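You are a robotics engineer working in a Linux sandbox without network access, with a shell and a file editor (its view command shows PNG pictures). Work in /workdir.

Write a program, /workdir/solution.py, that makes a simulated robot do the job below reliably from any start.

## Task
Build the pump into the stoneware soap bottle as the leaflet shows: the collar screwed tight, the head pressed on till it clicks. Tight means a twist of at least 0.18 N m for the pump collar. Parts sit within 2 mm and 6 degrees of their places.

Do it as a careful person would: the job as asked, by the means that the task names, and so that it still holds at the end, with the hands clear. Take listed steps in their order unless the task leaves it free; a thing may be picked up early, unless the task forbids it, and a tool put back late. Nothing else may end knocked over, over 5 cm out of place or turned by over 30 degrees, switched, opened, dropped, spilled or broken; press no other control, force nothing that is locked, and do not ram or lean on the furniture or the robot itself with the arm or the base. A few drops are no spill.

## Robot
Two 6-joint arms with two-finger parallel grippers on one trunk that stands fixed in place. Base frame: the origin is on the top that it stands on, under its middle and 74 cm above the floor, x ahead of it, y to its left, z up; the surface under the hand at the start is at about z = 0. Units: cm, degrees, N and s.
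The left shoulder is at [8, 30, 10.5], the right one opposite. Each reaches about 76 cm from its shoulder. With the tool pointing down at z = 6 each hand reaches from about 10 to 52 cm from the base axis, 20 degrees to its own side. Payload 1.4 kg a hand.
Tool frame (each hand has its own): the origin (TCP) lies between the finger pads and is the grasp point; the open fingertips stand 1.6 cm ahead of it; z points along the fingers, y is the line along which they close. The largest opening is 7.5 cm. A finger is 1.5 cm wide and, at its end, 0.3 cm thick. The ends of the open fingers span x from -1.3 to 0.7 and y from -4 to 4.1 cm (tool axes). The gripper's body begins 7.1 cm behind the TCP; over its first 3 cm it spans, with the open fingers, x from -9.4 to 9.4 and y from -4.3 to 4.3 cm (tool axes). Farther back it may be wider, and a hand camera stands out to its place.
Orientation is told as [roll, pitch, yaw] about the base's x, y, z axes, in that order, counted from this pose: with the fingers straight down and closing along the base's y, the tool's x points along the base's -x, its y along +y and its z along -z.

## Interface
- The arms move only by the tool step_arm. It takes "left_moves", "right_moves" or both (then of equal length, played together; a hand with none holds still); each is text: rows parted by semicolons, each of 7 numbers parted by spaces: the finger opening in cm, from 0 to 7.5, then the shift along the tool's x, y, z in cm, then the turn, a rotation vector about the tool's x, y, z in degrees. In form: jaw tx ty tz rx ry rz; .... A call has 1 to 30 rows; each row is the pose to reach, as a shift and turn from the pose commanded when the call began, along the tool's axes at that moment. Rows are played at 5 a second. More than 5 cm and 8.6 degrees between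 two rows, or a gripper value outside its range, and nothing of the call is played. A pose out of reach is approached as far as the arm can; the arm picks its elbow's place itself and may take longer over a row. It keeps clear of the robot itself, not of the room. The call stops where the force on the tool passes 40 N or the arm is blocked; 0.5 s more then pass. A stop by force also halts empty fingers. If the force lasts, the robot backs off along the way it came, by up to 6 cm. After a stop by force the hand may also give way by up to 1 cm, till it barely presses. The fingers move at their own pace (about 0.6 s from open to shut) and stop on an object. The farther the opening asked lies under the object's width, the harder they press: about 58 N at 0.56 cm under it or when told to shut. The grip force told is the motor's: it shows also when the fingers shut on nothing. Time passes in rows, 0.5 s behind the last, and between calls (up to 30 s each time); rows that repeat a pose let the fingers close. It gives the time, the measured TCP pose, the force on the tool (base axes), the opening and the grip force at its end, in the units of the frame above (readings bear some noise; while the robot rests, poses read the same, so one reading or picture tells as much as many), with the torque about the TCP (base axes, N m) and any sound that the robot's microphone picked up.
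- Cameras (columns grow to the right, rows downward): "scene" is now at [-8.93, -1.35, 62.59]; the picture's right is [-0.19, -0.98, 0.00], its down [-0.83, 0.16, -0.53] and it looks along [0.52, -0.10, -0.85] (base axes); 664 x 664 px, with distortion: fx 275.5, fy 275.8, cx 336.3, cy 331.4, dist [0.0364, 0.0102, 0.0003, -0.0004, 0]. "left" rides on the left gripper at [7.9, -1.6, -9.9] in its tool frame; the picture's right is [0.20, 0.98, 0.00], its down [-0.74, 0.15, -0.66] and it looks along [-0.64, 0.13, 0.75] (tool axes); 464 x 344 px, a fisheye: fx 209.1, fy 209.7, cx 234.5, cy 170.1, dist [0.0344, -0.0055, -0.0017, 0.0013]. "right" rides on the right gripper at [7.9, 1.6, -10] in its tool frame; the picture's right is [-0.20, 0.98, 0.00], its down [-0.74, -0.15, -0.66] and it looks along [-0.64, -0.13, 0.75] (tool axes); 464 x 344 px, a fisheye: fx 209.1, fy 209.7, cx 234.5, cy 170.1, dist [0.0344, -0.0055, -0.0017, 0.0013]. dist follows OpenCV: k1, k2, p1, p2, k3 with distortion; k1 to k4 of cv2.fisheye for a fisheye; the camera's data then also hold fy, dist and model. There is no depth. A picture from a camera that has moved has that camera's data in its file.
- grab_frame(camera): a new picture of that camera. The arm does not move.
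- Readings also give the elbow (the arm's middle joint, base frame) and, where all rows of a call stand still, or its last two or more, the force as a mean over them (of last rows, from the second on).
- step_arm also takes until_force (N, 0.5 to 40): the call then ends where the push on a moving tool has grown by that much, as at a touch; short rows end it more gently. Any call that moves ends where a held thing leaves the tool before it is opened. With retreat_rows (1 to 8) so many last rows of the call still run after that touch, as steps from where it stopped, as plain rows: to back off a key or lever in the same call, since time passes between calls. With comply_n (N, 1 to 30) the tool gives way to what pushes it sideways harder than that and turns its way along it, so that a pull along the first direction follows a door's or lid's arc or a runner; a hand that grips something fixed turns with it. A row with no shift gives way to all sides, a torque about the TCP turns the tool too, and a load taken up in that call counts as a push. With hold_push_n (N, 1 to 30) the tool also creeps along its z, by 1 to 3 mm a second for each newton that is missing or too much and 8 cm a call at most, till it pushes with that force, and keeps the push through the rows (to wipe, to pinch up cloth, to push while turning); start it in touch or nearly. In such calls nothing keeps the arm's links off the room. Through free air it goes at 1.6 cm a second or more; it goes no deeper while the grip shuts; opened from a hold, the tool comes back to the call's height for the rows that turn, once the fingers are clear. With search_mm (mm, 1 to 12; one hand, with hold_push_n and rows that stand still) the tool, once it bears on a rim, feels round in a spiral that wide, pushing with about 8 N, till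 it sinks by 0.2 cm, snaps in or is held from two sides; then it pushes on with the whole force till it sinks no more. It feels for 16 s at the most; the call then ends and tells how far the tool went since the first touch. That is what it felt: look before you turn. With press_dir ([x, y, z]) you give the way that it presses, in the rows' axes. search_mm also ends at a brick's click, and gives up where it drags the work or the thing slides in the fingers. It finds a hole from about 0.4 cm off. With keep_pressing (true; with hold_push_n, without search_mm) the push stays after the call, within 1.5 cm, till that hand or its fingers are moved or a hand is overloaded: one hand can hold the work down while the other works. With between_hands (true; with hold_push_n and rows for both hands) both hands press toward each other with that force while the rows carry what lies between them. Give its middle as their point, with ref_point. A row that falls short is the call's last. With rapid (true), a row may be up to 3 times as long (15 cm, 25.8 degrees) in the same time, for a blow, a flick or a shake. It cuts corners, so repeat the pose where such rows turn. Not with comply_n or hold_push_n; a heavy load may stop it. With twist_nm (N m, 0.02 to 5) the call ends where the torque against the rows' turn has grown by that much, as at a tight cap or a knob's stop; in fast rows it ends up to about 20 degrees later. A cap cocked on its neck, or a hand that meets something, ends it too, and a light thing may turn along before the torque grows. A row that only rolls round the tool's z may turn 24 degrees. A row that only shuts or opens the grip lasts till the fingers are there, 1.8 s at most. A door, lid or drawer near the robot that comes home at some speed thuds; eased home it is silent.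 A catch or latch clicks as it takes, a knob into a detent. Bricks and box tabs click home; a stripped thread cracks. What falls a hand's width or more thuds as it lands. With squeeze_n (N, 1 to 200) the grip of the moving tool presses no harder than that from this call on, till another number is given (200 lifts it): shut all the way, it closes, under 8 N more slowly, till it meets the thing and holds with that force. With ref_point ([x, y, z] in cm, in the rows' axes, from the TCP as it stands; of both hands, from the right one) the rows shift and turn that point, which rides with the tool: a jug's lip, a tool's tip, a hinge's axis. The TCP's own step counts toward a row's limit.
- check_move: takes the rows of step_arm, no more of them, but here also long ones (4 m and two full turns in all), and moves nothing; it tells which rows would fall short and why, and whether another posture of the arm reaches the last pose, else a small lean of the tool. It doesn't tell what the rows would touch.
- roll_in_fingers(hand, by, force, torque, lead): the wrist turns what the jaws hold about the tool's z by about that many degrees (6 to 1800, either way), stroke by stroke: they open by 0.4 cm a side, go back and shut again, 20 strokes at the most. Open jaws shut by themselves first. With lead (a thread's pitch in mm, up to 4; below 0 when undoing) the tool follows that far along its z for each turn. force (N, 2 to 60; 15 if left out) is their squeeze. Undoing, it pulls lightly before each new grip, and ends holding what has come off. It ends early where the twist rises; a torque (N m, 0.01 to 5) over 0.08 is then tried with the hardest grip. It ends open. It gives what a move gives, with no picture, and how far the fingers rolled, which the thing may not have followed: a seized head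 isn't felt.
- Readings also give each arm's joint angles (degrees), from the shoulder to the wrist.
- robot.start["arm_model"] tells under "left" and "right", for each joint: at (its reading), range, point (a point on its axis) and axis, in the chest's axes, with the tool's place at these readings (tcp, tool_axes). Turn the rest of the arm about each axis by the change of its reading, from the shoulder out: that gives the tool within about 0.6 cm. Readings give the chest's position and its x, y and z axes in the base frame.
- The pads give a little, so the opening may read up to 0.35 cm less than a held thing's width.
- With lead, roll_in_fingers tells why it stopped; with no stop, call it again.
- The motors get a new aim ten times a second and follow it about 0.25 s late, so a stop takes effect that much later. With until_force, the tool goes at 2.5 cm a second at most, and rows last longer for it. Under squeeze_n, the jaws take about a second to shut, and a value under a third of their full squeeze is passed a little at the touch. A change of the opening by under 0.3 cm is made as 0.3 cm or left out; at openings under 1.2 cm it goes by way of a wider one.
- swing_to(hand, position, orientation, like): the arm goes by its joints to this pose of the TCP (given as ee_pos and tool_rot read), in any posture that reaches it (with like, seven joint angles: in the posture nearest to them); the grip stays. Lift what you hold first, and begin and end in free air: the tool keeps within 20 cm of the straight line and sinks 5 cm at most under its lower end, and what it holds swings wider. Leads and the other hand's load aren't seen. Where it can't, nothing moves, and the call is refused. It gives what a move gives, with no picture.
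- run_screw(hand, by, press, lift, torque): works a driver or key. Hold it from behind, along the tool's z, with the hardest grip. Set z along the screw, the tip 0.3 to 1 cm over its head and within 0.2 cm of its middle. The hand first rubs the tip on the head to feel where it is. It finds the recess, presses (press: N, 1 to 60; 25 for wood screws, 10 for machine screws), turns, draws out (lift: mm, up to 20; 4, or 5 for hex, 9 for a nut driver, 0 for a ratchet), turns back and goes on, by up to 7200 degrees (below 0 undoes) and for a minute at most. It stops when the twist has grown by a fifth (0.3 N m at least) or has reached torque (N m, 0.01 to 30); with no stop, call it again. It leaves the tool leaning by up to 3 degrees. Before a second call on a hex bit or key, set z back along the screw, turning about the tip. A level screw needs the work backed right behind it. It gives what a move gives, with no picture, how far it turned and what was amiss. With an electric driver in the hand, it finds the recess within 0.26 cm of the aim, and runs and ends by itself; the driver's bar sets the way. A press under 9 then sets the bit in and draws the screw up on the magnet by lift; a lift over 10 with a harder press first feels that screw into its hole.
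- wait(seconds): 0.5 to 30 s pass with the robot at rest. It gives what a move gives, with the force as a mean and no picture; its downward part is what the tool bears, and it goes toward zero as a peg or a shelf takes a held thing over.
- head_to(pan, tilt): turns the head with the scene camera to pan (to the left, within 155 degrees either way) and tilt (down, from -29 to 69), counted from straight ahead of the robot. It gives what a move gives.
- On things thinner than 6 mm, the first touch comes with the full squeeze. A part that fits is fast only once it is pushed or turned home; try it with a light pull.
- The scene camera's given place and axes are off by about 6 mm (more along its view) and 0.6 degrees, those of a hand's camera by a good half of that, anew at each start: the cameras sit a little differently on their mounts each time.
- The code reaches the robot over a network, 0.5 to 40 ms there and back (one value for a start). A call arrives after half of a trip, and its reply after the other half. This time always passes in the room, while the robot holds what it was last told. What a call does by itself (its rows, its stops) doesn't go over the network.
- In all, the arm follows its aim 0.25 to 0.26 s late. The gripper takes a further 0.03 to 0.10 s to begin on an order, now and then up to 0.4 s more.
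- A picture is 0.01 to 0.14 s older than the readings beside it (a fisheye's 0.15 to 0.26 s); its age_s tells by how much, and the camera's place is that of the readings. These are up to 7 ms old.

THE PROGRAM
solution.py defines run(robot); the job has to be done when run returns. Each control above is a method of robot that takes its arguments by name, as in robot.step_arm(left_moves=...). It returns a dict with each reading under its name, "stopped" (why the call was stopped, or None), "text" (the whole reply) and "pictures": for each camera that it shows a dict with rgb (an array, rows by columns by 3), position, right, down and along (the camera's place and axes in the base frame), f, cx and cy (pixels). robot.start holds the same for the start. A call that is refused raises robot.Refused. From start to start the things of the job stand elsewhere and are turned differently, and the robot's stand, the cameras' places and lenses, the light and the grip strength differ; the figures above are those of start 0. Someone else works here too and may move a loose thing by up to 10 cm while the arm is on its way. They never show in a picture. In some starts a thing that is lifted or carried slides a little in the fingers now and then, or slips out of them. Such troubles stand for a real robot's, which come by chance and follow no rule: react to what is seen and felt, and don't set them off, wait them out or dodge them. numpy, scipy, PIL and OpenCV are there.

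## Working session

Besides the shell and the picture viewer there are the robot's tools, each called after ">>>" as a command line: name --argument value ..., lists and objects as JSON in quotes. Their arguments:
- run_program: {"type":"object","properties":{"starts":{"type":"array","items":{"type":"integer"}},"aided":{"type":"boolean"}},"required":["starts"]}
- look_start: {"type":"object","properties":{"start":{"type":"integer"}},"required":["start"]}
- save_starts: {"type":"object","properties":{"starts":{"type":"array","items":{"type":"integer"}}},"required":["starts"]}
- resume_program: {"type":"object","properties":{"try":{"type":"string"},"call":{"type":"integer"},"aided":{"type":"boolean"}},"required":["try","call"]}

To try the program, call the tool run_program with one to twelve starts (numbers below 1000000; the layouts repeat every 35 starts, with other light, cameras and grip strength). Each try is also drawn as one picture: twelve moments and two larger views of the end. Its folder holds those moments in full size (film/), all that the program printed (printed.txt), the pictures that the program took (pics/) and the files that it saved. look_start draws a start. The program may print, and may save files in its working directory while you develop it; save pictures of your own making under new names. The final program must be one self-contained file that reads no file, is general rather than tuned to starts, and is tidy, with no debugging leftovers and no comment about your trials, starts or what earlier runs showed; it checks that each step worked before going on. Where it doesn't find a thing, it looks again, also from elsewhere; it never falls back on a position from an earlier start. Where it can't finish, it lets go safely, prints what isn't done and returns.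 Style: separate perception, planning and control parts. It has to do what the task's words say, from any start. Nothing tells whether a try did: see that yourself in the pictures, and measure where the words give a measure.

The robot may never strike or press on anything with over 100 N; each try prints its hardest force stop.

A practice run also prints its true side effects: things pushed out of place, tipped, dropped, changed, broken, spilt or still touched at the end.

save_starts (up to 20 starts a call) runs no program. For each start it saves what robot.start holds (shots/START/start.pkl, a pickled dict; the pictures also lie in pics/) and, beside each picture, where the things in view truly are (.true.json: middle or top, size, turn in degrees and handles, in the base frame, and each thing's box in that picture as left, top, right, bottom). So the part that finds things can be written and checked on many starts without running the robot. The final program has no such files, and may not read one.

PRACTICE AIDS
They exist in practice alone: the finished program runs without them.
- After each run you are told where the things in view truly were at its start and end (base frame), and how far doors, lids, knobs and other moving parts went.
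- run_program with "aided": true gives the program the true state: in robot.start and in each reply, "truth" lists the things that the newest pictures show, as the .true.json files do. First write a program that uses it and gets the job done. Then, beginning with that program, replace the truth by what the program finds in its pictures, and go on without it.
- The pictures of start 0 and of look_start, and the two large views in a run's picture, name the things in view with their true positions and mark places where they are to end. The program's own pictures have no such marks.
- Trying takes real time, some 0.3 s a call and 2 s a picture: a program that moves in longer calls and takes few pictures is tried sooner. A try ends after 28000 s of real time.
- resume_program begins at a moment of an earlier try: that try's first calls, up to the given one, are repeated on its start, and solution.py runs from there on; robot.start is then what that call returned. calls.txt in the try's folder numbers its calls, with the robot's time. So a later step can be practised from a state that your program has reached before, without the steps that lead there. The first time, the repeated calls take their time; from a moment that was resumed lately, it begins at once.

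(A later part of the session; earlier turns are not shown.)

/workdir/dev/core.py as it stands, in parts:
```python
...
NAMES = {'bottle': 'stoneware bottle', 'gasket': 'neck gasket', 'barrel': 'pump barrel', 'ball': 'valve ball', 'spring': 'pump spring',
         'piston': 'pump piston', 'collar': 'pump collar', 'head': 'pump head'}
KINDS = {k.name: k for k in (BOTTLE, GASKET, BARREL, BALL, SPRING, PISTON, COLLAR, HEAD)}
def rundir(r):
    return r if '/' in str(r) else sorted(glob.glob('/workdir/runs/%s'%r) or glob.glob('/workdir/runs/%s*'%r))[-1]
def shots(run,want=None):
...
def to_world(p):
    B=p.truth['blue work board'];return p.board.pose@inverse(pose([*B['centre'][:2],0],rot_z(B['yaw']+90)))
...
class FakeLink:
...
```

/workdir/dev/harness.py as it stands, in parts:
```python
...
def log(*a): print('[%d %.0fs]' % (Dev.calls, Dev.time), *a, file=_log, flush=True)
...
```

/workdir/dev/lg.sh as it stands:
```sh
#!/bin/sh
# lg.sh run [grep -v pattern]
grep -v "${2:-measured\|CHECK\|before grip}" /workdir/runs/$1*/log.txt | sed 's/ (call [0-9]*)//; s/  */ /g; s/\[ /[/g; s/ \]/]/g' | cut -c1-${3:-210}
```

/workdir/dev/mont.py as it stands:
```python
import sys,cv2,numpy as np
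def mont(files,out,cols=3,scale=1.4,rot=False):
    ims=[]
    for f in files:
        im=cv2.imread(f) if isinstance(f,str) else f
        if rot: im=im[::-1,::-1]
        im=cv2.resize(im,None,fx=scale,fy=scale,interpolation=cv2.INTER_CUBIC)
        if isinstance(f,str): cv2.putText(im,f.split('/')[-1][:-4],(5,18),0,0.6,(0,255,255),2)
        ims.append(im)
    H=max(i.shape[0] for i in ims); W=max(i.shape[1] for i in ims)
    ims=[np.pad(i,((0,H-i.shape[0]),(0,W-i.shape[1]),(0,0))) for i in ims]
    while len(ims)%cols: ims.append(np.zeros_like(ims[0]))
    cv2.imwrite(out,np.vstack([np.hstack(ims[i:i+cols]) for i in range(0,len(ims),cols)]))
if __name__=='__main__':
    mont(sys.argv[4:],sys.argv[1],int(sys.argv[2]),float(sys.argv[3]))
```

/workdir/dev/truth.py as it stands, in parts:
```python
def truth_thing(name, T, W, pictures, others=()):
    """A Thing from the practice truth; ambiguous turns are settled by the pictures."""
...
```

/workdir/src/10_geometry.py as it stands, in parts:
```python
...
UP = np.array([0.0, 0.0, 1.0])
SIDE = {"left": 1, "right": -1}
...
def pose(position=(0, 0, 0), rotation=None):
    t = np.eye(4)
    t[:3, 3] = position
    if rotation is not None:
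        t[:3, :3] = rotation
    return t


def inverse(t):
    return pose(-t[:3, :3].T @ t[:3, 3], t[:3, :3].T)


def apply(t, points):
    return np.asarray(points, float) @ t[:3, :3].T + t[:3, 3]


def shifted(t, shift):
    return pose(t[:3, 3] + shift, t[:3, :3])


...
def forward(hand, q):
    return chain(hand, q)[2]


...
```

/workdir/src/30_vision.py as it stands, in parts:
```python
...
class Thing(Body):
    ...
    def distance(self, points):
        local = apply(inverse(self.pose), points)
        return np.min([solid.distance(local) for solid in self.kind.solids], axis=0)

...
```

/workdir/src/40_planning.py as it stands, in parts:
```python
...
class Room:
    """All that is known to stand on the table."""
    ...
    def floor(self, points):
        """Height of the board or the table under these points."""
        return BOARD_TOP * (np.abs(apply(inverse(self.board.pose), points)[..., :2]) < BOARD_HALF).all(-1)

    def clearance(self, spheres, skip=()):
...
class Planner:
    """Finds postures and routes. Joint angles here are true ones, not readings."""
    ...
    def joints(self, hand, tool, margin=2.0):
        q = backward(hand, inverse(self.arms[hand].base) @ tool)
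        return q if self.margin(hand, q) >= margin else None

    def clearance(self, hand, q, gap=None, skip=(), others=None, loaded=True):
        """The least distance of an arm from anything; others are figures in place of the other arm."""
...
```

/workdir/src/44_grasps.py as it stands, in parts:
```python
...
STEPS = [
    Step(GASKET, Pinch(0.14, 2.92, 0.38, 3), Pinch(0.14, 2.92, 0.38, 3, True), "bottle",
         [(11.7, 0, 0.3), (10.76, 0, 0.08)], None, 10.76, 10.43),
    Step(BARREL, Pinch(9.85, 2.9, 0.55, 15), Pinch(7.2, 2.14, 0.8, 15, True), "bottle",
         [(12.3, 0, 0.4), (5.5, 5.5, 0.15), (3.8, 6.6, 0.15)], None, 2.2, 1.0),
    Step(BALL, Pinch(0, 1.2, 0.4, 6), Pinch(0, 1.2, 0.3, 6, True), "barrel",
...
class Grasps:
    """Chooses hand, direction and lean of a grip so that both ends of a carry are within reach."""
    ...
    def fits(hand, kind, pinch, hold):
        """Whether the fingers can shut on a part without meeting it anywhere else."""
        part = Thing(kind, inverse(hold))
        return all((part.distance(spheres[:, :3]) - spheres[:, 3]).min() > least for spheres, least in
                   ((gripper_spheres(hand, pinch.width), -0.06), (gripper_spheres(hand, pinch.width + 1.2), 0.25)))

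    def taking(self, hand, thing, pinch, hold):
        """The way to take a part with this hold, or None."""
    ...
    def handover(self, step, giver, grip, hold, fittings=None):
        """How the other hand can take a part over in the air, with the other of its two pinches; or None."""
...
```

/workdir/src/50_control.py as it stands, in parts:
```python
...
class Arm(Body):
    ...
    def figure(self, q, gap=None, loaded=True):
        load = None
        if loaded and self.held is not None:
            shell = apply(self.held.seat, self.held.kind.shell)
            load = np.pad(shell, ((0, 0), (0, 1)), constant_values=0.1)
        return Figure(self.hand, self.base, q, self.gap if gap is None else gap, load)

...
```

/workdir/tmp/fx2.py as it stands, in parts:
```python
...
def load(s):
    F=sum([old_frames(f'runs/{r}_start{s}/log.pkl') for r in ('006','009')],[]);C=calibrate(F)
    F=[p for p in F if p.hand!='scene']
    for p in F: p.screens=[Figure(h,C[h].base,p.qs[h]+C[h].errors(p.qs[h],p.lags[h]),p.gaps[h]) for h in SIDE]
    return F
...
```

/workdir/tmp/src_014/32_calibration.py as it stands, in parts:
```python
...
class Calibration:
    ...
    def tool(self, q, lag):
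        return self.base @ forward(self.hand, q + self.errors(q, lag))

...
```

```bash
cd /workdir && cat dev/core.py tmp/g1.py; ls runs shots | head -80
```

```text
import glob,pickle,sys,time,os
for f in sorted(glob.glob('/workdir/src/*.py')): exec(compile(open(f).read(),f,'exec'))
np.set_printoptions(precision=2,suppress=True,linewidth=200)
sys.path.insert(0,'/workdir/dev')
from mont import mont
from scipy.spatial.transform import Rotation as _Rot
def old_frames(path):
    L=pickle.load(open(path,'rb'));out=[];T={}
    for n,kw,d in L:
        for t in d.get('truth',[]): T[t['name']]=t
        if n=='grab_frame':
            h=kw['camera'];p=Picture(d['pictures'][h]);p.hand=h;p.truth=dict(T);p.tag=d.get('tag');s=d['state']
            p.qs={a:backward(a,pose(s[a+'_ee_pos'],_Rot.from_euler('xyz',s[a+'_tool_rot'],degrees=True).as_matrix()@TOOL_DOWN)) for a in SIDE}
            p.lags={a:backward(a,pose(*d['cmd'][a]))-p.qs[a] for a in SIDE};p.gaps={a:s[a+'_finger_gap'] for a in SIDE}
            out.append(p)
    return out
def true_board(T):
    B=T['blue work board'];return Thing(BOARD,pose([*B['centre'][:2],0],rot_z(B['yaw']+90)),spread(0,0))
def dots(im,uv,s,col=(0,255,0),r=10):
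    for u in uv:
        if np.abs(u).max()<5000: cv2.circle(im,tuple(np.round(((u+.5)*s-.5)*16).astype(int)),r,col,-1,cv2.LINE_AA,4)
def big(p,s,gamma=1.): return cv2.resize((255*(p.rgb[...,::-1]/255)**gamma).astype(np.uint8),None,fx=s,fy=s,interpolation=cv2.INTER_CUBIC)
def rect(p,tgt,half,px=400,up=(0,0,1.),plane=None,gamma=1.):
    d=unit(np.array(tgt)-p.eye)
    if plane is None: r=unit(np.cross(d,up));u=np.cross(r,d)
    else: r,u=map(np.array,plane)
    s=(np.arange(px)+.5)/px*2-1
    uv=p.project(tgt+half*(s[None,:,None]*r-s[:,None,None]*u)).astype(np.float32)
    im=cv2.remap((255*(p.rgb[...,::-1]/255)**gamma).astype(np.uint8),uv[...,0],uv[...,1],cv2.INTER_CUBIC)
    n=np.cross(r,u)
    def to(X):
        v=X-p.eye;Y=p.eye+v*(((tgt-p.eye)@n)/(v@n))[:,None]-tgt
        return (np.stack([Y@r,-Y@u],1)/half+1)/2*px-.5
    return im,to
NAMES = {'bottle': 'stoneware bottle', 'gasket': 'neck gasket', 'barrel': 'pump barrel', 'ball': 'valve ball', 'spring': 'pump spring',
         'piston': 'pump piston', 'collar': 'pump collar', 'head': 'pump head'}
KINDS = {k.name: k for k in (BOTTLE, GASKET, BARREL, BALL, SPRING, PISTON, COLLAR, HEAD)}
def rundir(r):
    return r if '/' in str(r) else sorted(glob.glob('/workdir/runs/%s'%r) or glob.glob('/workdir/runs/%s*'%r))[-1]
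def shots(run,want=None):
    out=[]
    for i,s in enumerate(pickle.load(open(rundir(run)+'/shots.pkl','rb'))):
        if want and not want(i,s): continue
        d=dict(s['data'],rgb=cv2.imdecode(s['png'],1)[...,::-1]);p=Picture(d);p.raw=d;p.given=p.pose;p.pose,p.cov=s['pose'],s['cov'];p.s=s;p.camera=s['camera'];p.tag=s['tag'];p.index=i
        p.screens=[Figure(h,a['base'],a['angles'],a['gap']) for h,a in s['arms'].items()]
        if p.camera!='scene': p.tool=p.pose@inverse(s['arms'][p.camera]['mount'])
        p.board=Thing(BOARD,s['board'],spread(0,0));p.truth=s['truth'];out.append(p)
    return out
def to_world(p):
    B=p.truth['blue work board'];return p.board.pose@inverse(pose([*B['centre'][:2],0],rot_z(B['yaw']+90)))
def true_centre(p,name): return apply(to_world(p),p.truth[NAMES[name]]['centre'])
def edges_drawn(p,things,s=2,reach=2,gamma=.9):
    im=big(p,s,gamma)
    for t in things:
        X,N=t.outline(p,[o for o in things if o is not t and o.kind.opaque]);off,cl=find_edges(p,t.kind,X,N,reach);uv=p.project(X);ok=(abs(off)<.9)&(cl>.3)
        dots(im,uv[ok],s,(0,255,0),16);dots(im,uv[~ok&(cl>.3)],s,(0,0,255),16);dots(im,uv[cl<=.3],s,(0,255,255),12)
    return im
def label(im,t): cv2.putText(im,str(t),(4,16),0,.55,(0,0,0),4);return cv2.putText(im,str(t),(4,16),0,.55,(0,255,255),1)
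class FakeLink:
    def __init__(s,p):
        d={}
        for h in SIDE:
            q=p.s['arms'][h]['reading'];t=forward(h,q);k=SIDE[h]
            d.update({h+'_joint angles':np.array([-k*q[0],q[1],0,q[2]+90,q[3],k*q[4]+90,-k*q[5]]),h+'_ee_pos':t[:3,3],h+'_tool_rot':_Rot.from_matrix(t[:3,:3]@TOOL_DOWN).as_euler('xyz',degrees=True),h+'_finger_gap':7.5,h+'_contact_force':[0]*3,h+'_moment':[0]*3})
        s.arms={h:Arm(s,h,d) for h in SIDE}
def replay(P,verbose=False):
    L=FakeLink(P[0]);E=Eyes(L);E.room=Room(P[0].board);out=[];err={h:[] for h in SIDE}
    if 'bottle' in P[0].s['things']: E.room.things['bottle']=Thing(BOTTLE,P[0].s['things']['bottle'])
    for p in P:
        for h,a in L.arms.items():
            d=p.s['arms'][h];a.reading=d['reading'];a.command=d['reading']+d['lag'];a.gap=d['gap'];a.update()
        if p.camera!='scene': a=L.arms[p.camera];e,cov=a.calibration.camera(a.reading,a.lag)
        q=E.develop(p.camera,p.raw);q.s=p.s;q.tag=p.tag;q.index=p.index;q.board=p.board;q.truth=p.truth;q.raw=p.raw;out.append(q)
        if p.camera!='scene':
            if p.tag in('start','rest'):E.learn_fingers(q)
            d=difference(q.pose,e);err[p.camera].append(d)
            if verbose: print(p.index,p.camera,p.tag,d,np.sqrt(np.diag(cov)),E.room.board.points,'%.2f'%E.room.board.support)
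    return out,L,err
def fitview(run,ks,half=3.2,px=380,at=None):
    F=pickle.load(open(rundir(run)+'/trace.pkl','rb'))['fits'];out=[]
    for k in ks:
        f=F[k];P={p.index:p for p in shots(run,lambda i,s:i in [j for j,_ in f['pictures']])}
        T=[Thing(KINDS[n],t,c) for n,t,c in f['things']]
        for j,at_ in f['pictures']:
            p=P[j];p.pose=at_;b=[t for t in T if t.kind is BOTTLE]
            c=apply(b[0].pose,[0,0,11.2]) if b else apply(T[0].pose,T[0].kind.middle)
            im,to=rect(p,c,half,px,gamma=.8)
            for t,col in zip(T,[(0,0,255),(0,255,0),(255,0,255),(255,255,0)]):
                X,N=t.outline(p,[o for o in T if o is not t and o.kind.opaque])
                if len(X):dots(im,to(X),1,col,12)
            out.append(label(im,'#%d %s %.0fcm'%(k,p.camera,np.linalg.norm(p.eye-c))))
    return out

def find_edges(p,kind,X,N,reach):
    class T:
        def outline(s,a,b): return X,N
        def carriers(s): return []
    t=T();t.kind=kind
    return Edges(t,p,reach).nearest(0,reach)
def edge_rates(picture, points, normals, origin):
    scale = picture.focal[0] / np.linalg.norm(points - picture.eye, axis=1, keepdims=True)
    return np.hstack([normals, np.cross(points - origin, normals) * RAD]) * scale
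import sys; sys.path.insert(0,'/workdir/dev')
from core import *
exec(open('/workdir/dev/truth.py').read())
for r in sys.argv[1:]:
    P=shots(r,lambda i,s:i<36);L=FakeLink(P[0]);room=Room(P[0].board);pl=Planner(room,L.arms);G=Grasps(pl)
    for n in KINDS: room.things[n]=truth_thing(n,(P[0].truth.get(NAMES[n]) or P[-1].truth[NAMES[n]]),to_world(P[0]),P)
    o=r
    for st in STEPS:
        t=time.time();th=room.things[st.name];w=G.way(st,th)
        o+=' | %s %s %.0fs'%(st.name[:3],w and '%s %.1f%s'%(w.hand[0],w.cost,' SPARE' if w.pinch is st.spare else ''),time.time()-t)
        if w and w.pinch is st.spare:
            h=G.handover(st,w.hand,w.pinch,w.hold);o+=' [%.1f at %s]'%(h.cost,h.place[:3,3].round(0)) if h else ' none'
        th.pose=pose(room.things['bottle'].position+UP*st.seat);room.built.append(st.name)
        if st.name=='collar':
            t=time.time();a=G.spinning(st);th.pose=pose(room.things['bottle'].position+UP*9.25);b=G.tightening(st);o+=' spin %s %s tight %s %s %.0fs'%(a.hand[0],np.array(a[2:]),b and b[0].hand[0],b and np.array(b[0][2:]),time.time()-t)
    print(o)
runs:
003_start0
004_start12
005_start13
006_start12
006_start25
006_start31
007_start31
008_start31
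009_start25
009_start31
010_start12
010_start31
011_start31
012_start0
013_start15
013_start19
013_start2
013_start21
013_start3
013_start33
014_start12
014_start31
014_start33
014_start8
015_start12
015_start33
016_start20
016_start8
017_start8
018_start8
019_start8

shots:
0
1
10
11
12
13
14
15
16
17
18
19
2
20
21
22
23
24
25
26
27
28
29
3
30
31
32
33
34
35
36
37
38
39
4
5
6
7
8
9
```

View /workdir/start0/pics/000_scene.png

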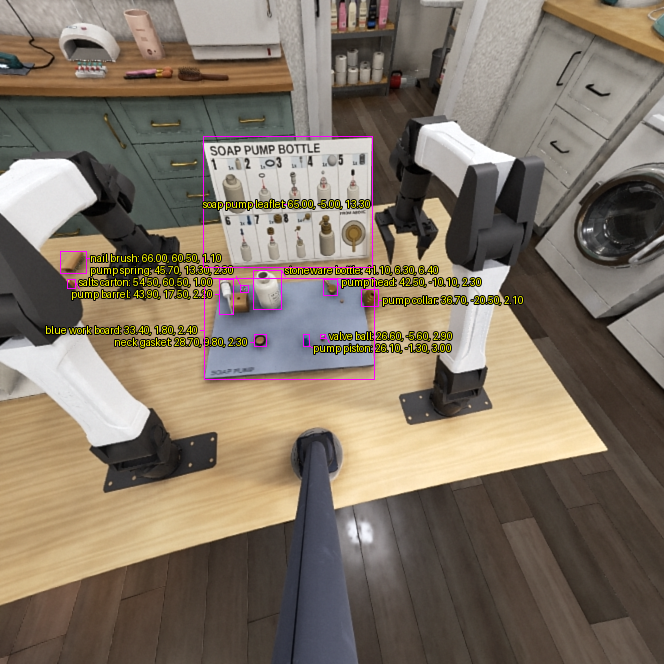

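```bash
cd /workdir && ls shots/3 shots/3/pics 2>/dev/null; python3 - <<'E'
import json,glob
for s in range(35):
    f=glob.glob('/workdir/shots/%d/**/*scene*.true.json'%s,recursive=True)[0]
    T=json.load(open(f))
    T=T if isinstance(T,list) else T.get('things',T)
    o='%2d'%s
    for t in T:
        if t['name'].startswith(('pump','stone')):
            o+=' | %s (%.0f,%.0f,%.1f) t%.0f'%(t['name'].split()[1][:3],*t['centre'],t['tilt'])
    print(o)
E
```

```text
shots/3:
pics
start.pkl

shots/3/pics:
000_left.json
000_left.png
000_left.true.json
000_right.json
000_right.png
000_right.true.json
000_scene.json
000_scene.png
000_scene.true.json
 0 | bot (41,6,6.4) t0 | bar (44,18,2.2) t84 | spr (46,13,2.3) t0 | pis (26,-1,3.0) t0 | col (37,-20,2.1) t22 | hea (42,-10,2.3) t0
 1 | bot (30,3,6.4) t0 | bar (22,19,2.2) t84 | spr (38,17,2.3) t0 | pis (22,-1,3.0) t0 | col (26,-22,1.5) t0 | hea (14,10,2.3) t0
 2 | bot (36,0,6.4) t0 | bar (43,17,1.5) t91 | spr (25,9,2.3) t0 | pis (35,-14,3.0) t0 | col (50,6,1.9) t90 | hea (27,-26,1.1) t0
 3 | bot (30,-14,6.4) t0 | bar (20,8,2.3) t91 | spr (40,3,2.3) t0 | pis (27,2,3.0) t0 | col (12,-2,2.0) t21 | hea (46,-10,1.1) t180
 4 | bot (38,-3,6.4) t0 | bar (43,-11,2.2) t84 | spr (29,16,2.3) t0 | pis (31,-7,3.0) t0 | col (27,-19,2.7) t0 | hea (44,8,2.3) t0
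 5 | bot (30,5,6.4) t0 | bar (17,-9,2.2) t84 | spr (37,-2,2.3) t0 | pis (27,13,3.0) t0 | col (40,-11,2.7) t0 | hea (42,6,2.3) t0
 6 | bot (40,4,6.4) t0 | bar (34,-20,2.3) t91 | spr (37,15,2.3) t0 | pis (30,-10,3.0) t0 | col (28,15,2.7) t0 | hea (26,-24,2.3) t0
 7 | bot (38,11,6.4) t0 | bar (46,-7,2.2) t84 | spr (18,12,1.1) t0 | pis (33,17,3.0) t0 | col (33,24,2.7) t0 | hea (21,20,2.3) t0
 8 | bot (34,-3,6.4) t0 | bar (32,14,2.2) t84 | spr (26,19,1.1) t0 | pis (27,-14,3.0) t0 | col (21,14,2.7) t0 | hea (41,-14,2.3) t0
 9 | bot (35,-6,6.4) t0 | bar (27,-24,2.2) t84 | spr (17,4,2.3) t0 | pis (26,2,3.0) t0 | col (20,-7,2.7) t0 | hea (35,-30,1.1) t0
10 | bot (34,-3,6.4) t0 | bar (43,6,2.2) t84 | spr (22,-9,2.3) t0 | pis (34,-10,3.0) t0 | col (28,9,2.7) t0 | hea (42,-28,2.3) t0
11 | bot (36,-7,6.4) t0 | bar (14,-1,2.2) t84 | spr (16,9,2.3) t0 | pis (26,-16,3.0) t0 | col (14,2,2.7) t0 | hea (20,-7,2.3) t0
12 | bot (29,-8,6.4) t0 | bar (44,-6,1.5) t90 | spr (15,-3,2.3) t0 | pis (34,-16,3.0) t0 | col (17,5,2.7) t0 | hea (26,7,2.3) t0
13 | bot (34,3,6.4) t0 | bar (43,17,2.2) t84 | spr (40,24,2.3) t0 | pis (38,16,3.0) t0 | col (17,5,2.2) t28 | hea (44,-8,2.3) t0
14 | bot (41,12,6.4) t0 | bar (41,-4,2.2) t84 | spr (20,0,2.3) t0 | pis (28,7,3.0) t0 | col (45,-7,2.7) t0 | hea (21,-11,2.3) t0
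15 | bot (34,2,6.4) t0 | bar (42,-6,2.2) t84 | spr (16,13,0.7) t90 | pis (34,17,3.0) t0 | col (22,-15,2.0) t21 | hea (22,24,2.3) t0
16 | bot (41,-4,6.4) t0 | bar (28,12,2.2) t84 | spr (48,-16,1.1) t0 | pis (37,8,3.0) t0 | col (23,-23,1.8) t90 | hea (43,12,2.3) t0
17 | bot (37,4,6.4) t0 | bar (18,4,1.5) t90 | spr (43,-2,2.3) t0 | pis (30,-5,3.0) t0 | col (44,-11,2.7) t0 | hea (22,-8,2.3) t0
18 | bot (38,-5,6.4) t0 | bar (46,-25,2.2) t84 | spr (29,7,2.3) t0 | pis (30,-19,3.0) t0 | col (21,-18,2.7) t0 | hea (33,-28,1.3) t7
19 | bot (35,4,6.4) t0 | bar (40,-2,2.2) t84 | spr (37,25,2.3) t0 | pis (29,1,3.0) t0 | col (44,12,2.7) t0 | hea (20,26,1.3) t6
20 | bot (40,8,6.4) t0 | bar (27,20,2.2) t84 | spr (23,-8,2.3) t0 | pis (30,2,3.0) t0 | col (26,-19,1.5) t0 | hea (32,-9,2.3) t0
21 | bot (36,-5,6.4) t0 | bar (44,-7,2.2) t84 | spr (45,0,2.3) t0 | pis (32,8,3.0) t0 | col (45,-16,2.7) t0 | hea (16,-16,1.4) t32
22 | bot (31,8,6.4) t0 | bar (40,-3,2.2) t84 | spr (43,-7,1.1) t0 | pis (22,2,3.0) t0 | col (42,-13,2.7) t0 | hea (33,-20,1.1) t180
23 | bot (41,10,6.4) t0 | bar (44,-6,2.2) t84 | spr (20,16,2.3) t0 | pis (29,0,3.0) t0 | col (42,-19,1.9) t90 | hea (34,-14,2.3) t0
24 | bot (37,3,6.4) t0 | bar (12,-4,1.0) t84 | spr (34,16,2.3) t0 | pis (33,-11,3.0) t0 | col (26,-26,1.8) t90 | hea (44,-6,2.3) t0
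25 | bot (35,4,6.4) t0 | bar (26,3,2.2) t84 | spr (44,-0,2.3) t0 | pis (39,12,3.0) t0 | col (47,8,2.7) t0 | hea (36,-17,1.1) t0
26 | bot (36,4,6.4) t0 | bar (39,12,2.2) t84 | spr (41,1,2.3) t0 | pis (30,-6,3.0) t0 | col (15,-10,2.7) t0 | hea (18,-0,2.3) t0
27 | bot (38,-11,6.4) t0 | bar (20,-4,2.3) t91 | spr (41,-2,2.3) t0 | pis (32,-10,3.0) t0 | col (21,7,2.7) t0 | hea (30,-27,2.3) t0
28 | bot (38,4,6.4) t0 | bar (25,26,1.5) t90 | spr (17,17,1.1) t0 | pis (31,-1,3.0) t0 | col (46,11,2.7) t0 | hea (39,-9,2.3) t0
29 | bot (39,4,6.4) t0 | bar (42,18,2.2) t84 | spr (43,12,2.3) t0 | pis (31,-0,3.0) t0 | col (32,-7,2.7) t0 | hea (21,9,2.3) t0
30 | bot (38,-6,6.4) t0 | bar (21,2,2.4) t93 | spr (30,11,2.3) t0 | pis (32,-3,3.0) t0 | col (46,-5,2.7) t0 | hea (22,-17,2.3) t0
31 | bot (40,-8,6.4) t0 | bar (26,18,1.5) t91 | spr (42,18,1.1) t0 | pis (34,-10,3.0) t0 | col (20,-8,2.7) t0 | hea (14,-19,1.1) t180
32 | bot (31,-8,6.4) t0 | bar (24,10,2.2) t84 | spr (13,2,1.1) t0 | pis (25,-8,3.0) t0 | col (42,-7,2.7) t0 | hea (30,-21,2.3) t0
33 | bot (35,3,6.4) t0 | bar (26,19,2.3) t91 | spr (16,9,2.3) t0 | pis (32,10,3.0) t0 | col (38,-18,2.7) t0 | hea (19,-23,0.8) t68
34 | bot (36,2,6.4) t0 | bar (17,18,2.2) t84 | spr (17,-4,2.3) t0 | pis (24,9,3.0) t0 | col (13,3,2.1) t27 | hea (40,-12,2.3) t0
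```

```bash
cd /workdir && cat > tmp/g2.py <<'E'
import sys; sys.path.insert(0,'/workdir/dev')
from core import *
exec(open('/workdir/dev/truth.py').read())
for r,k in [('013_start3',6),('013_start33',6),('013_start15',3),('014_start12',1)]:
    P=shots(r,lambda i,s:i<36);L=FakeLink(P[0]);room=Room(P[0].board);pl=Planner(room,L.arms);G=Grasps(pl)
    for n in KINDS: room.things[n]=truth_thing(n,(P[0].truth.get(NAMES[n]) or P[-1].truth[NAMES[n]]),to_world(P[0]),P)
    for st in STEPS[:k]: room.things[st.name].pose=pose(room.things['bottle'].position+UP*st.seat)
    st=STEPS[k];th=room.things[st.name]
    print(r,st.name,th.position,th.axis,th.pose[:3,0],'low',apply(th.pose,th.kind.shell)[:,2].min(), 'board',apply(inverse(room.board.pose),th.position))
    for pinch in (st.pinch,st.spare):
        c=dict(down=0,ik=0,fits=0,ok=0);ws=[]
        for hand,lean,spin in itertools.product(SIDE,G.LEANS,G.SPINS):
            hold=pinch.hold(spin,lean);tool=th.pose@hold
            if tool[2,2]>-.4: continue
            c['down']+=1
            if pl.joints(hand,tool,3) is None: continue
            c['ik']+=1
            if not G.fits(hand,th.kind,pinch,hold): continue
            c['fits']+=1
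            w=G.taking(hand,th,pinch,hold)
            if w: c['ok']+=1;ws.append((round(w.cost,1),hand,lean,spin,w))
        ws.sort(key=lambda w:w[0]);print('  ',pinch is st.spare,c,[w[:4] for w in ws[:5]])
        for w in ws[:2]:
            h=G.handover(st,w[1],pinch,w[4].hold);print('     ',h and h.cost)
E
python3 tmp/g2.py
```

```text
013_start3 head [ 46.69 -11.21   1.96] [ 0.05 -0.02 -1.  ] [ 0.15  0.99 -0.01] low -0.2873466981033639 board [17.52 -2.38  1.96]
   False {'down': 132, 'ik': 31, 'fits': 18, 'ok': 0} []
   True {'down': 852, 'ik': 229, 'fits': 218, 'ok': 0} []
013_start33 head [ 22.01 -21.6    0.65] [-0.94 -0.08  0.32] [-0.01 -0.97 -0.26] low -0.3293062265019776 board [ -6.19 -23.7    0.65]
   False {'down': 560, 'ik': 242, 'fits': 138, 'ok': 0} []
   True {'down': 332, 'ik': 124, 'fits': 41, 'ok': 0} []
013_start15 spring [15.67 13.44  0.65] [ 0.99  0.09 -0.07] [-0.07 -0.01 -1.  ] low -0.211818624857241 board [-17.84   5.11   0.65]
   False {'down': 404, 'ik': 187, 'fits': 187, 'ok': 0} []
   True {'down': 452, 'ik': 279, 'fits': 279, 'ok': 0} []
014_start12 barrel [41.49 -1.05  1.49] [ 0.54 -0.84 -0.02] [-0.01  0.02 -1.  ] low -0.14899146147623754 board [12.84  6.4   1.49]
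   False {'down': 428, 'ik': 112, 'fits': 112, 'ok': 0} []
   True {'down': 436, 'ik': 162, 'fits': 145, 'ok': 0} []
```

```bash
cd /workdir && cat > tmp/g3.py <<'E'
import sys; sys.path.insert(0,'/workdir/dev')
from core import *
exec(open('/workdir/dev/truth.py').read())
for r,k in [('013_start3',6),('013_start33',6),('013_start15',3),('014_start12',1)]:
    P=shots(r,lambda i,s:i<36);L=FakeLink(P[0]);room=Room(P[0].board);pl=Planner(room,L.arms);G=Grasps(pl)
    for n in KINDS: room.things[n]=truth_thing(n,(P[0].truth.get(NAMES[n]) or P[-1].truth[NAMES[n]]),to_world(P[0]),P)
    for st in STEPS[:k]: room.things[st.name].pose=pose(room.things['bottle'].position+UP*st.seat)
    st=STEPS[k];th=room.things[st.name]
    S=apply(th.pose,th.kind.shell);th.pose=shifted(th.pose,UP*-(S[:,2]-room.floor(S)).min())
    print(r,st.name,th.position,th.axis, P[-1].truth[NAMES[st.name]], [ (t['name'],t['centre'],t.get('size'),t['yaw']) for t in P[-1].truth.values() if 'leaf' in t['name'] or 'board' in t['name']])
    for pinch in (st.pinch,st.spare):
        ws=[]
        for hand,lean,spin in itertools.product(SIDE,G.LEANS,G.SPINS):
            hold=pinch.hold(spin,lean);tool=th.pose@hold
            if tool[2,2]>-.4 or pl.joints(hand,tool,3) is None or not G.fits(hand,th.kind,pinch,hold): continue
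            q=pl.joints(hand,tool,3);f=L.arms[hand].figure(q,pinch.width+.8)
            sp=f.spheres
            ws.append((round(pl.clearance(hand,q,pinch.width+.8,[th],others=(),loaded=False),2),round((np.minimum(sp[:,2],room.board.distance(sp[:,:3]))-sp[:,3]).min(),2),hand,lean,spin,G.taking(hand,th,pinch,hold) is not None))
        ws.sort(reverse=True);print('  ',pinch is st.spare,sum(w[-1] for w in ws),[tuple(map(str,w)) for w in ws[:3]])
E
python3 tmp/g3.py
```

```text
013_start3 head [ 46.69 -11.21   2.25] [ 0.05 -0.02 -1.  ] {'name': 'pump head', 'centre': [45.5, -9.7, 1.1], 'size': [2.6, 5.7, 2.2], 'yaw': -9.0, 'tilt': 180, 'foot_top_z': [0.0, 2.2]} [('blue work board', [27.9, -8.7, 2.4], [40.0, 28.0, 4.8], -91.0), ('soap pump leaflet', [56.2, -3.2, 13.3], [42.0, 19.3, 26.5], -88.0), ('gift box leaflet', [30.1, 65.0, 13.3], [42.0, 19.3, 26.5], 90.0)]
   False 0 [('-1.65', '-1.95', 'right', '-120.0', '210', 'False'), ('-1.73', '-1.77', 'right', '-120.0', '195', 'False'), ('-1.81', '-1.59', 'right', '-120.0', '180', 'False')]
   True 0 [('-0.23', '1.31', 'right', '45.0', '270', 'False'), ('-0.23', '-0.53', 'right', '52.5', '270', 'False'), ('-0.28', '1.41', 'right', '37.5', '270', 'False')]
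013_start33 head [ 22.01 -21.6    0.98] [-0.94 -0.08  0.32] {'name': 'pump head', 'centre': [18.8, -22.9, 0.8], 'size': [2.6, 5.7, 2.2], 'yaw': -14.0, 'tilt': 68, 'foot_top_z': [-1.4, 3.1]} [('blue work board', [27.0, 1.9, 2.4], [40.0, 28.0, 4.8], -92.0), ('soap pump leaflet', [58.1, 1.4, 13.3], [42.0, 19.3, 26.5], -91.0)]
   False 0 [('0.46', '0.16', 'right', '-67.5', '135', 'False'), ('0.46', '0.16', 'left', '-67.5', '135', 'False'), ('0.42', '0.12', 'right', '-60.0', '135', 'False')]
   True 2 [('0.58', '0.28', 'right', '90.0', '75', 'True'), ('0.5', '0.2', 'right', '82.5', '75', 'True'), ('0.29', '-0.01', 'right', '90.0', '60', 'False')]
013_start15 spring [15.67 13.44  0.87] [ 0.99  0.09 -0.07] {'name': 'pump spring', 'centre': [16.4, 13.0, 0.7], 'size': [1.4, 1.5, 2.2], 'yaw': -82.0, 'tilt': 90, 'foot_top_z': [-0.2, 1.7]} [('blue work board', [32.7, 6.6, 2.4], [40.0, 28.0, 4.8], -94.0), ('soap pump leaflet', [60.5, 1.0, 13.3], [42.0, 19.3, 26.5], -87.0)]
   False 11 [('0.42', '0.12', 'right', '97.5', '0', 'True'), ('0.42', '0.12', 'right', '-90.0', '180', 'True'), ('0.42', '0.12', 'left', '97.5', '0', 'True')]
   True 21 [('0.52', '0.22', 'right', '-82.5', '180', 'True'), ('0.52', '0.22', 'left', '-82.5', '180', 'True'), ('0.51', '0.21', 'right', '90.0', '0', 'True')]
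014_start12 barrel [41.49 -1.05  1.64] [ 0.54 -0.84 -0.02] {'name': 'pump barrel', 'centre': [43.6, -6.3, 1.5], 'size': [2.9, 2.9, 10.8], 'yaw': -149.0, 'tilt': 90, 'foot_top_z': [-0.5, 3.5], 'call': 86} [('soap pump leaflet', [57.6, -9.4, 13.3], [42.0, 19.3, 26.5], -93.0), ('blue work board', [28.0, -8.0, 2.4], [40.0, 28.0, 4.8], -90.0), ('gift box leaflet', [30.1, 65.0, 13.3], [42.0, 19.3, 26.5], 90.0)]
   False 0 [('-0.73', '-0.96', 'right', '120.0', '60', 'False'), ('-0.86', '-0.86', 'right', '112.5', '60', 'False'), ('-0.86', '-0.86', 'left', '112.5', '60', 'False')]
   True 0 [('0.07', '-0.21', 'right', '-67.5', '135', 'False'), ('0.07', '-0.21', 'left', '-67.5', '135', 'False'), ('-0.01', '-0.18', 'right', '-75.0', '135', 'False')]
```

```bash
cd /workdir && sh dev/lg.sh 019 'measured\|CHECK\|before grip\|tighten\|stroke' 200 | tail -42
```

```text
[510 702s] restored 702.3 702.4
[791 1128s] TRUE collar origin [0. 0. 9.23] tilt 0 yaw 171.0 bottle [33.4, -4.2, 6.4] tilt 0 yaw -73.0 TRUE piston origin [0.1 0. 10.41] tilt 0 yaw -57.0 (call 791) bottle [33.4, -4.2, 6.4] tilt 0 yaw
[791 1128s] WAY right 0.36119656254157645 29.999999999999996
[800 1148s] gripped head pad off [-0.02 0.05 -0.06] gap 2.48 q [26. 12. 24. 28. -13. 24.] lag [-0.21 0.8 0.02 0.04 -0.6 0.]
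[801 1149s] lifted head pad off [-0.14 -0.11 3.16] gap 2.48 q [26. 10. 19. 36. -12. 24.] lag [-0.26 -1.01 -1.52 1.16 -0.54 -0.27]
[807 1158s] gate head off [-0.21 0.09 -0.09] turn [-1.02 0.15 0.] gap 2.48 TRUE head origin [-1.4 0.9 15.3] tilt 1 yaw -120.0 bottle [33.4, -4.2, 6.4] tilt 0 yaw -73.0
[810 1161s] gate head off [-0.19 0.39 -0.05] turn [-0.12 -0.02 0.] gap 2.48 TRUE head origin [-1.5 1.1 14.5] tilt 0 yaw -119.0 bottle [33.4, -4.2, 6.4] tilt 0 yaw -73.0
[817 1168s] gate head off [0.08 -0. 0.] turn [-1.74 -0.15 0.] gap 2.48 TRUE head origin [-1.3 0.7 14.5] tilt 2 yaw -118.0 bottle [33.4, -4.2, 6.4] tilt 0 yaw -73.0
[824 1177s] gate head off [-0.18 0.23 -0.07] turn [-1.33 0.6 0.] gap 2.48 TRUE head origin [-1.5 0.9 14.5] tilt 1 yaw -117.0 bottle [33.4, -4.2, 6.4] tilt 0 yaw -73.0
[831 1185s] gate head off [-0.2 0.18 -0.06] turn [-1.57 0.66 -0.] gap 2.48 TRUE head origin [-1.6 0.8 14.5] tilt 2 yaw -116.0 bottle [33.4, -4.2, 6.4] tilt 0 yaw -73.0
[838 1193s] gate head off [-0.15 0.1 0.01] turn [-1.68 0.51 0.] gap 2.48 TRUE head origin [-1.6 0.7 14.7] tilt 2 yaw -116.0 bottle [33.4, -4.2, 6.4] tilt 0 yaw -73.0
[845 1202s] gate head off [-0.15 0.12 0.14] turn [-1.3 0.07 -0.] gap 2.48 TRUE head origin [-1.5 0.7 14.7] tilt 1 yaw -117.0 bottle [33.4, -4.2, 6.4] tilt 0 yaw -73.0
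[852 1210s] gate head off [-0.06 -0. 0.2] turn [-1.66 -0.2 0.] gap 2.48 TRUE head origin [-1.4 0.6 14.7] tilt 2 yaw -117.0 bottle [33.4, -4.2, 6.4] tilt 0 yaw -73.0
[856 1214s] dip lag [-0.14 0.73 -0.11 -0.01 -0.16 -0.3] F [0.2 -1. -0.5] M [0. -0.01 0.02] gap 2.46 z 18.02 head 14.17
[856 1214s] TRUE head origin [-1.4 0.7 14.1] tilt 2 yaw -117. TRUE piston origin [0.1 0. 10.41] tilt 0 yaw -57.0 bottle [33.4, -4.2, 6.4] tilt 0 yaw -73.0
[859 1217s] dip lag [-0.17 1.17 -0.08 -0.02 -0.14 -0.2] F [-0.6 -1.4 1.3] M [0.03 0.02 0.04] gap 2.46 z 17.73 head 13.88
[859 1217s] TRUE head origin [-1.3 0.7 13.8] tilt 3 yaw -117. TRUE piston origin [0. 0. 10.41] tilt 0 yaw -57.0 bottle [33.4, -4.2, 6.4] tilt 0 yaw -73.0
[862 1220s] dip lag [-0.1 1.64 -0.07 0.01 -0.06 -0.17] F [-1.5 -2. 2.3] M [0. 0.07 0.02] gap 2.46 z 17.71 head 13.85
[862 1220s] TRUE head origin [-1.3 0.7 13.8] tilt 3 yaw -117. TRUE piston origin [0.1 0. 10.41] tilt 1 yaw -57.0 bottle [33.4, -4.2, 6.4] tilt 0 yaw -73.0
[865 1222s] dip lag [-0.09 1.68 -0.05 0.08 -0.03 -0.17] F [-1.3 -1.9 2.2] M [0. 0.02 -0.01] gap 2.46 z 17.70 head 13.84
[865 1222s] TRUE head origin [-1.3 0.8 13.8] tilt 3 yaw -117. TRUE piston origin [0.1 0. 10.41] tilt 1 yaw -57.0 bottle [33.4, -4.2, 6.4] tilt 0 yaw -73.0
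[868 1225s] press lag [-0.05 2.4 0.81 1.05 0.65 -0.13] F [-0.9 -1.2 4.6] M [0.04 0.01 0.02] gap 2.46 z 17.58 head 13.72
[868 1225s] TRUE head origin [-1.3 0.8 13.7] tilt 3 yaw -117. TRUE piston origin [0.1 0. 10.41] tilt 1 yaw -57.0 bottle [33.4, -4.2, 6.4] tilt 0 yaw -73.0
[871 1228s] press lag [-0.09 3.18 1.54 1.99 1.32 -0.03] F [-0.8 -2.1 9.5] M [-0.01 -0.03 -0.01] gap 2.46 z 17.45 head 13.58
[871 1228s] TRUE head origin [-1.3 0.8 13.6] tilt 3 yaw -117. TRUE piston origin [0.1 0. 10.41] tilt 1 yaw -57.0 bottle [33.4, -4.2, 6.4] tilt 0 yaw -73.0
[874 1231s] press lag [-0.17 3.88 2.49 2.78 1.95 0.04] F [-1.1 -0.8 12.3] M [-0.03 -0.03 0.03] gap 2.46 z 17.36 head 13.49
[874 1231s] TRUE head origin [-1.3 0.8 13.5] tilt 3 yaw -117. TRUE piston origin [0.1 0. 10.41] tilt 1 yaw -57.0 bottle [33.4, -4.2, 6.4] tilt 0 yaw -73.0
[877 1234s] press lag [-0.05 4.79 3.21 3.68 2.62 0.16] F [-1.6 -1.7 15.8] M [0.02 0. 0.] gap 2.46 z 17.28 head 13.41
[877 1234s] TRUE head origin [-1.3 0.8 13.4] tilt 3 yaw -117. TRUE piston origin [0.1 0. 10.41] tilt 1 yaw -57.0 bottle [33.4, -4.2, 6.4] tilt 0 yaw -73.0
[880 1237s] press lag [-0.13 5.37 3.98 4.46 3.36 0.25] F [-0.1 -0.5 18.8] M [-0.04 -0.03 0.02] gap 2.46 z 17.16 head 13.28
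[880 1237s] TRUE head origin [-1.2 0.8 13.2] tilt 4 yaw -117. TRUE piston origin [0.1 0. 10.41] tilt 1 yaw -57.0 bottle [33.4, -4.2, 6.4] tilt 0 yaw -73.0
[881 1240s] NOTE step_arm None ['heard: snap']
[883 1240s] press lag [-0.09 5.98 4.41 5.21 4.09 0.31] F [0.1 -0.6 21.5] M [-0.06 -0.06 0.] gap 2.46 z 16.89 head 13.00
[883 1240s] TRUE head origin [-1.3 0.8 13.] tilt 4 yaw -117. TRUE piston origin [0.1 0. 10.41] tilt 1 yaw -57.0 bottle [33.4, -4.2, 6.4] tilt 0 yaw -73.0
[886 1242s] relaxed lag [-0.06 0.38 0.61 0.23 0.56 -0.1] F [0.2 0.3 4.4] M [-0.01 0.03 0.01] gap 2.46 z 16.93 head 13.03
[886 1242s] TRUE head origin [-1.3 0.8 13.] tilt 4 yaw -117. TRUE piston origin [0.1 0. 10.41] tilt 1 yaw -57.0 bottle [33.4, -4.2, 6.4] tilt 0 yaw -73.0
[889 1245s] relaxed lag [0.04 0.03 0.04 -0.02 0.06 0.01] F [-1.4 0.2 0.9] M [0.01 -0.02 0.] gap 2.46 z 16.94 head 13.05
[889 1245s] TRUE head origin [-1.3 0.8 13.] tilt 4 yaw -117. TRUE piston origin [0.1 0. 10.41] tilt 1 yaw -57.0 bottle [33.4, -4.2, 6.4] tilt 0 yaw -73.0
[893 1250s] TRUE head origin [-1.3 0.7 13.] tilt 3 yaw -117.0 bottle [33.4, -4.2, 6.4] tilt 0 yaw -73.0 TRUE piston origin [0.1 0. 10.41] tilt 0 yaw -57.0 (call 893) bottle [33.4, -4.2, 6.4] tilt 0 ya
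[893 1250s] real 1304 s cpu 49 s, 893 calls, 87 pictures
```

```bash
cd /workdir && cat > tmp/t1.py <<'E'
import sys; sys.path.insert(0,'/workdir/dev')
from core import *
T=pickle.load(open(rundir(sys.argv[1])+'/trace.pkl','rb'))['trace'];h=sys.argv[2];a,b=map(int,sys.argv[3:5]);last=None
for c,n,d in T:
    cmd,rd,F,M,g=d[h]
    if a<=c<=b and last is not None:
        print(c,'dcmd',cmd-last[0],'dq',rd-last[1],'lag',cmd-rd,'dp',forward(h,rd)[:3,3]-forward(h,last[1])[:3,3])
    last=cmd,rd
E
python3 tmp/t1.py 019 right 808 838 | sed 's/  */ /g; s/\[ /[/g; s/ \]/]/g'
```

```text
808 dcmd [-1.41 -0.76 2.81 -2.66 2.5 -1.8] dq [-0.46 -1.19 3.48 -3.23 0.92 -0.69] lag [-0.62 -1.23 0.73 -0.91 0.89 -0.59] dp [0.08 -0. -0.82]
811 dcmd [0.75 1.11 -0.62 0.72 -2.8 -2.14] dq [0.19 0.05 -0.02 0.01 -1.11 -1.9] lag [-0.06 -0.16 0.14 -0.2 -0.8 -0.82] dp [0.14 -0.28 0.04]
812 dcmd [0. 0.07 -0.02 0.03 0.62 1.96] dq [-0.03 0.03 0. -0.02 -0.01 0.5] lag [-0.03 -0.12 0.12 -0.16 -0.17 0.64] dp [0.03 0.03 -0.02]
813 dcmd [0. 0.03 0. 0. 1.52 -0.54] dq [-0.06 -0.04 0.01 -0.06 0.82 -0.] lag [0.02 -0.05 0.1 -0.09 0.53 0.1] dp [-0.13 0.15 -0.02]
814 dcmd [0. -0. 0. 0. -1.7 -1.63] dq [0.1 0.05 -0.01 0.05 -0.4 -1.19] lag [-0.08 -0.1 0.12 -0.15 -0.78 -0.34] dp [0.03 -0.13 -0.01]
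815 dcmd [0. 0.01 0. 0. -0.34 1.86] dq [0.01 -0.01 0.01 0.01 -0.3 0.7] lag [-0.09 -0.08 0.11 -0.16 -0.83 0.83] dp [0.05 -0.01 0.02]
818 dcmd [0.22 -0. 0. 0.01 2.2 -2.12] dq [0.02 -0.02 0.02 -0.07 0.81 -1.] lag [0.11 -0.06 0.09 -0.08 0.56 -0.29] dp [-0.17 0.11 -0.04]
819 dcmd [-0.01 -0. 0. 0. 0.76 0.13] dq [0.03 -0.01 -0. 0. 0.87 0.09] lag [0.08 -0.06 0.1 -0.08 0.46 -0.25] dp [-0.19 0.19 -0.04]
820 dcmd [0. -0. 0. 0. -2.06 0.08] dq [0.02 0.02 -0.04 0.05 -0.69 0.01] lag [0.05 -0.07 0.13 -0.13 -0.91 -0.18] dp [0.13 -0.14 0.04]
821 dcmd [0. -0. -0.01 0. -0.1 -0.] dq [-0.09 -0.02 0.03 -0.05 0. -0.01] lag [0.14 -0.05 0.09 -0.08 -1.02 -0.17] dp [0.05 -0.04 -0.]
822 dcmd [-0.05 -0. 0. 0. 0.84 1.19] dq [-0.03 0.01 -0. -0.01 0.09 0.4] lag [0.11 -0.07 0.09 -0.06 -0.27 0.62] dp [-0. 0.04 -0.01]
825 dcmd [0. -0. 0. 0. -1.42 -1.69] dq [0.02 0.01 -0.04 0.06 -0.59 -0.59] lag [0.1 -0.08 0.12 -0.12 -1.1 -0.48] dp [0.11 -0.16 0.04]
826 dcmd [0. -0. -0. 0. 2.6 0.36] dq [0.09 -0.03 0.02 -0.06 0.79 -0.01] lag [0.01 -0.05 0.1 -0.05 0.71 -0.11] dp [-0.2 0.21 -0.03]
827 dcmd [0. -0. 0. 0. -2.26 -0.85] dq [0.09 0.01 -0.03 0.06 -0.9 -0.3] lag [-0.09 -0.06 0.13 -0.11 -0.64 -0.67] dp [0.14 -0.17 0.05]
828 dcmd [0. -0. -0.01 0. 0.46 -0.02] dq [-0.14 -0.01 0. 0.01 0.03 0.1] lag [0.05 -0.06 0.12 -0.11 -0.21 -0.79] dp [0.05 -0.05 -0.]
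829 dcmd [0. -0. 0. 0. 1.63 0.71] dq [-0.03 0.03 0.05 -0.07 0.79 -0.] lag [0.08 -0.09 0.07 -0.04 0.62 -0.08] dp [-0.14 0.16 -0.08]
832 dcmd [0.03 -0. -0.03 0. -2.47 0.15] dq [0.05 0.01 -0.03 0.07 -0.82 0.1] lag [0.05 -0.09 0.07 -0.1 -1.02 -0.03] dp [0.13 -0.15 0.05]
833 dcmd [0. -1.26 0. 0. 2.3 1.14] dq [-0.07 -0.08 -0.06 0.02 0.72 0.4] lag [0.12 -1.27 0.13 -0.12 0.56 0.71] dp [-0.12 0.14 0.04]
834 dcmd [-0.03 -0.03 -0.01 0. -0.45 -1.87] dq [0.01 -0.03 -0.01 0.01 0. -0.6] lag [0.09 -1.27 0.13 -0.13 0.11 -0.56] dp [-0.01 -0.05 0.02]
835 dcmd [0. 1.18 -0.01 0. -1.26 1.81] dq [0.04 0.02 0.08 -0.04 -0.22 0.5] lag [0.05 -0.11 0.04 -0.09 -0.93 0.75] dp [0.02 0.01 -0.04]
836 dcmd [0. -1.31 0. 0. 0.74 -1.92] dq [-0.09 -0.15 -0.03 0.03 0.01 -0.6] lag [0.14 -1.28 0.07 -0.13 -0.19 -0.57] dp [0.02 -0.11 0.1]
```

```bash
cd /workdir && grep -il "dither\|shake\|wiggle" dev/*.py tmp/*.py; grep -n -i "dither" dev/*.py | cut -c1-220 | head; python3 - <<'E'
import re,glob
for r in ['016_start8','016_start20']:
    L=[l for l in open('/workdir/runs/%s/log.txt'%r) if ' gate ' in l or 'dipped' in l or 'DONE' in l]
    o={}
    for l in L:
        w=l.split('] ')[1].split();o.setdefault(w[1] if w[0]!='DONE' else 'x',[]).append(w[0][0])
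    print(r,{k:''.join(v) for k,v in o.items()})
E
```

```text
dev/e2.py
dev/e7.py
dev/e2.py:15:            x.play(h,ps+[fk(h,q0)]); print('dither',amp,n,rep,sg,x.q(h)-q0,x.pose(h)[0]-p,x.last[h+'_contact_force'])
dev/e7.py:10:    for mode in ('runup1', 'runup2', 'dither'):
dev/e7.py:16:                if mode == 'dither': rows = [g + e * (-1) ** i * a * F[j] for i, a in enumerate(np.linspace(3.6, .8, 14))] + [g]
016_start8 {'gasket': 'gggg', 'x': 'DDDDDD', 'barrel': 'ggggggggg', 'ball': 'gggggggg', 'spring': 'ggggdgggggggd', 'piston': 'gggggggd', 'collar': 'gggggggggdgggggggd'}
016_start20 {'gasket': 'gggggggggggggg', 'x': 'DDDDDD', 'barrel': 'gggggggg', 'ball': 'ggggg', 'spring': 'gggggggd', 'piston': 'gggggggggd', 'collar': 'gggggggggd'}
```

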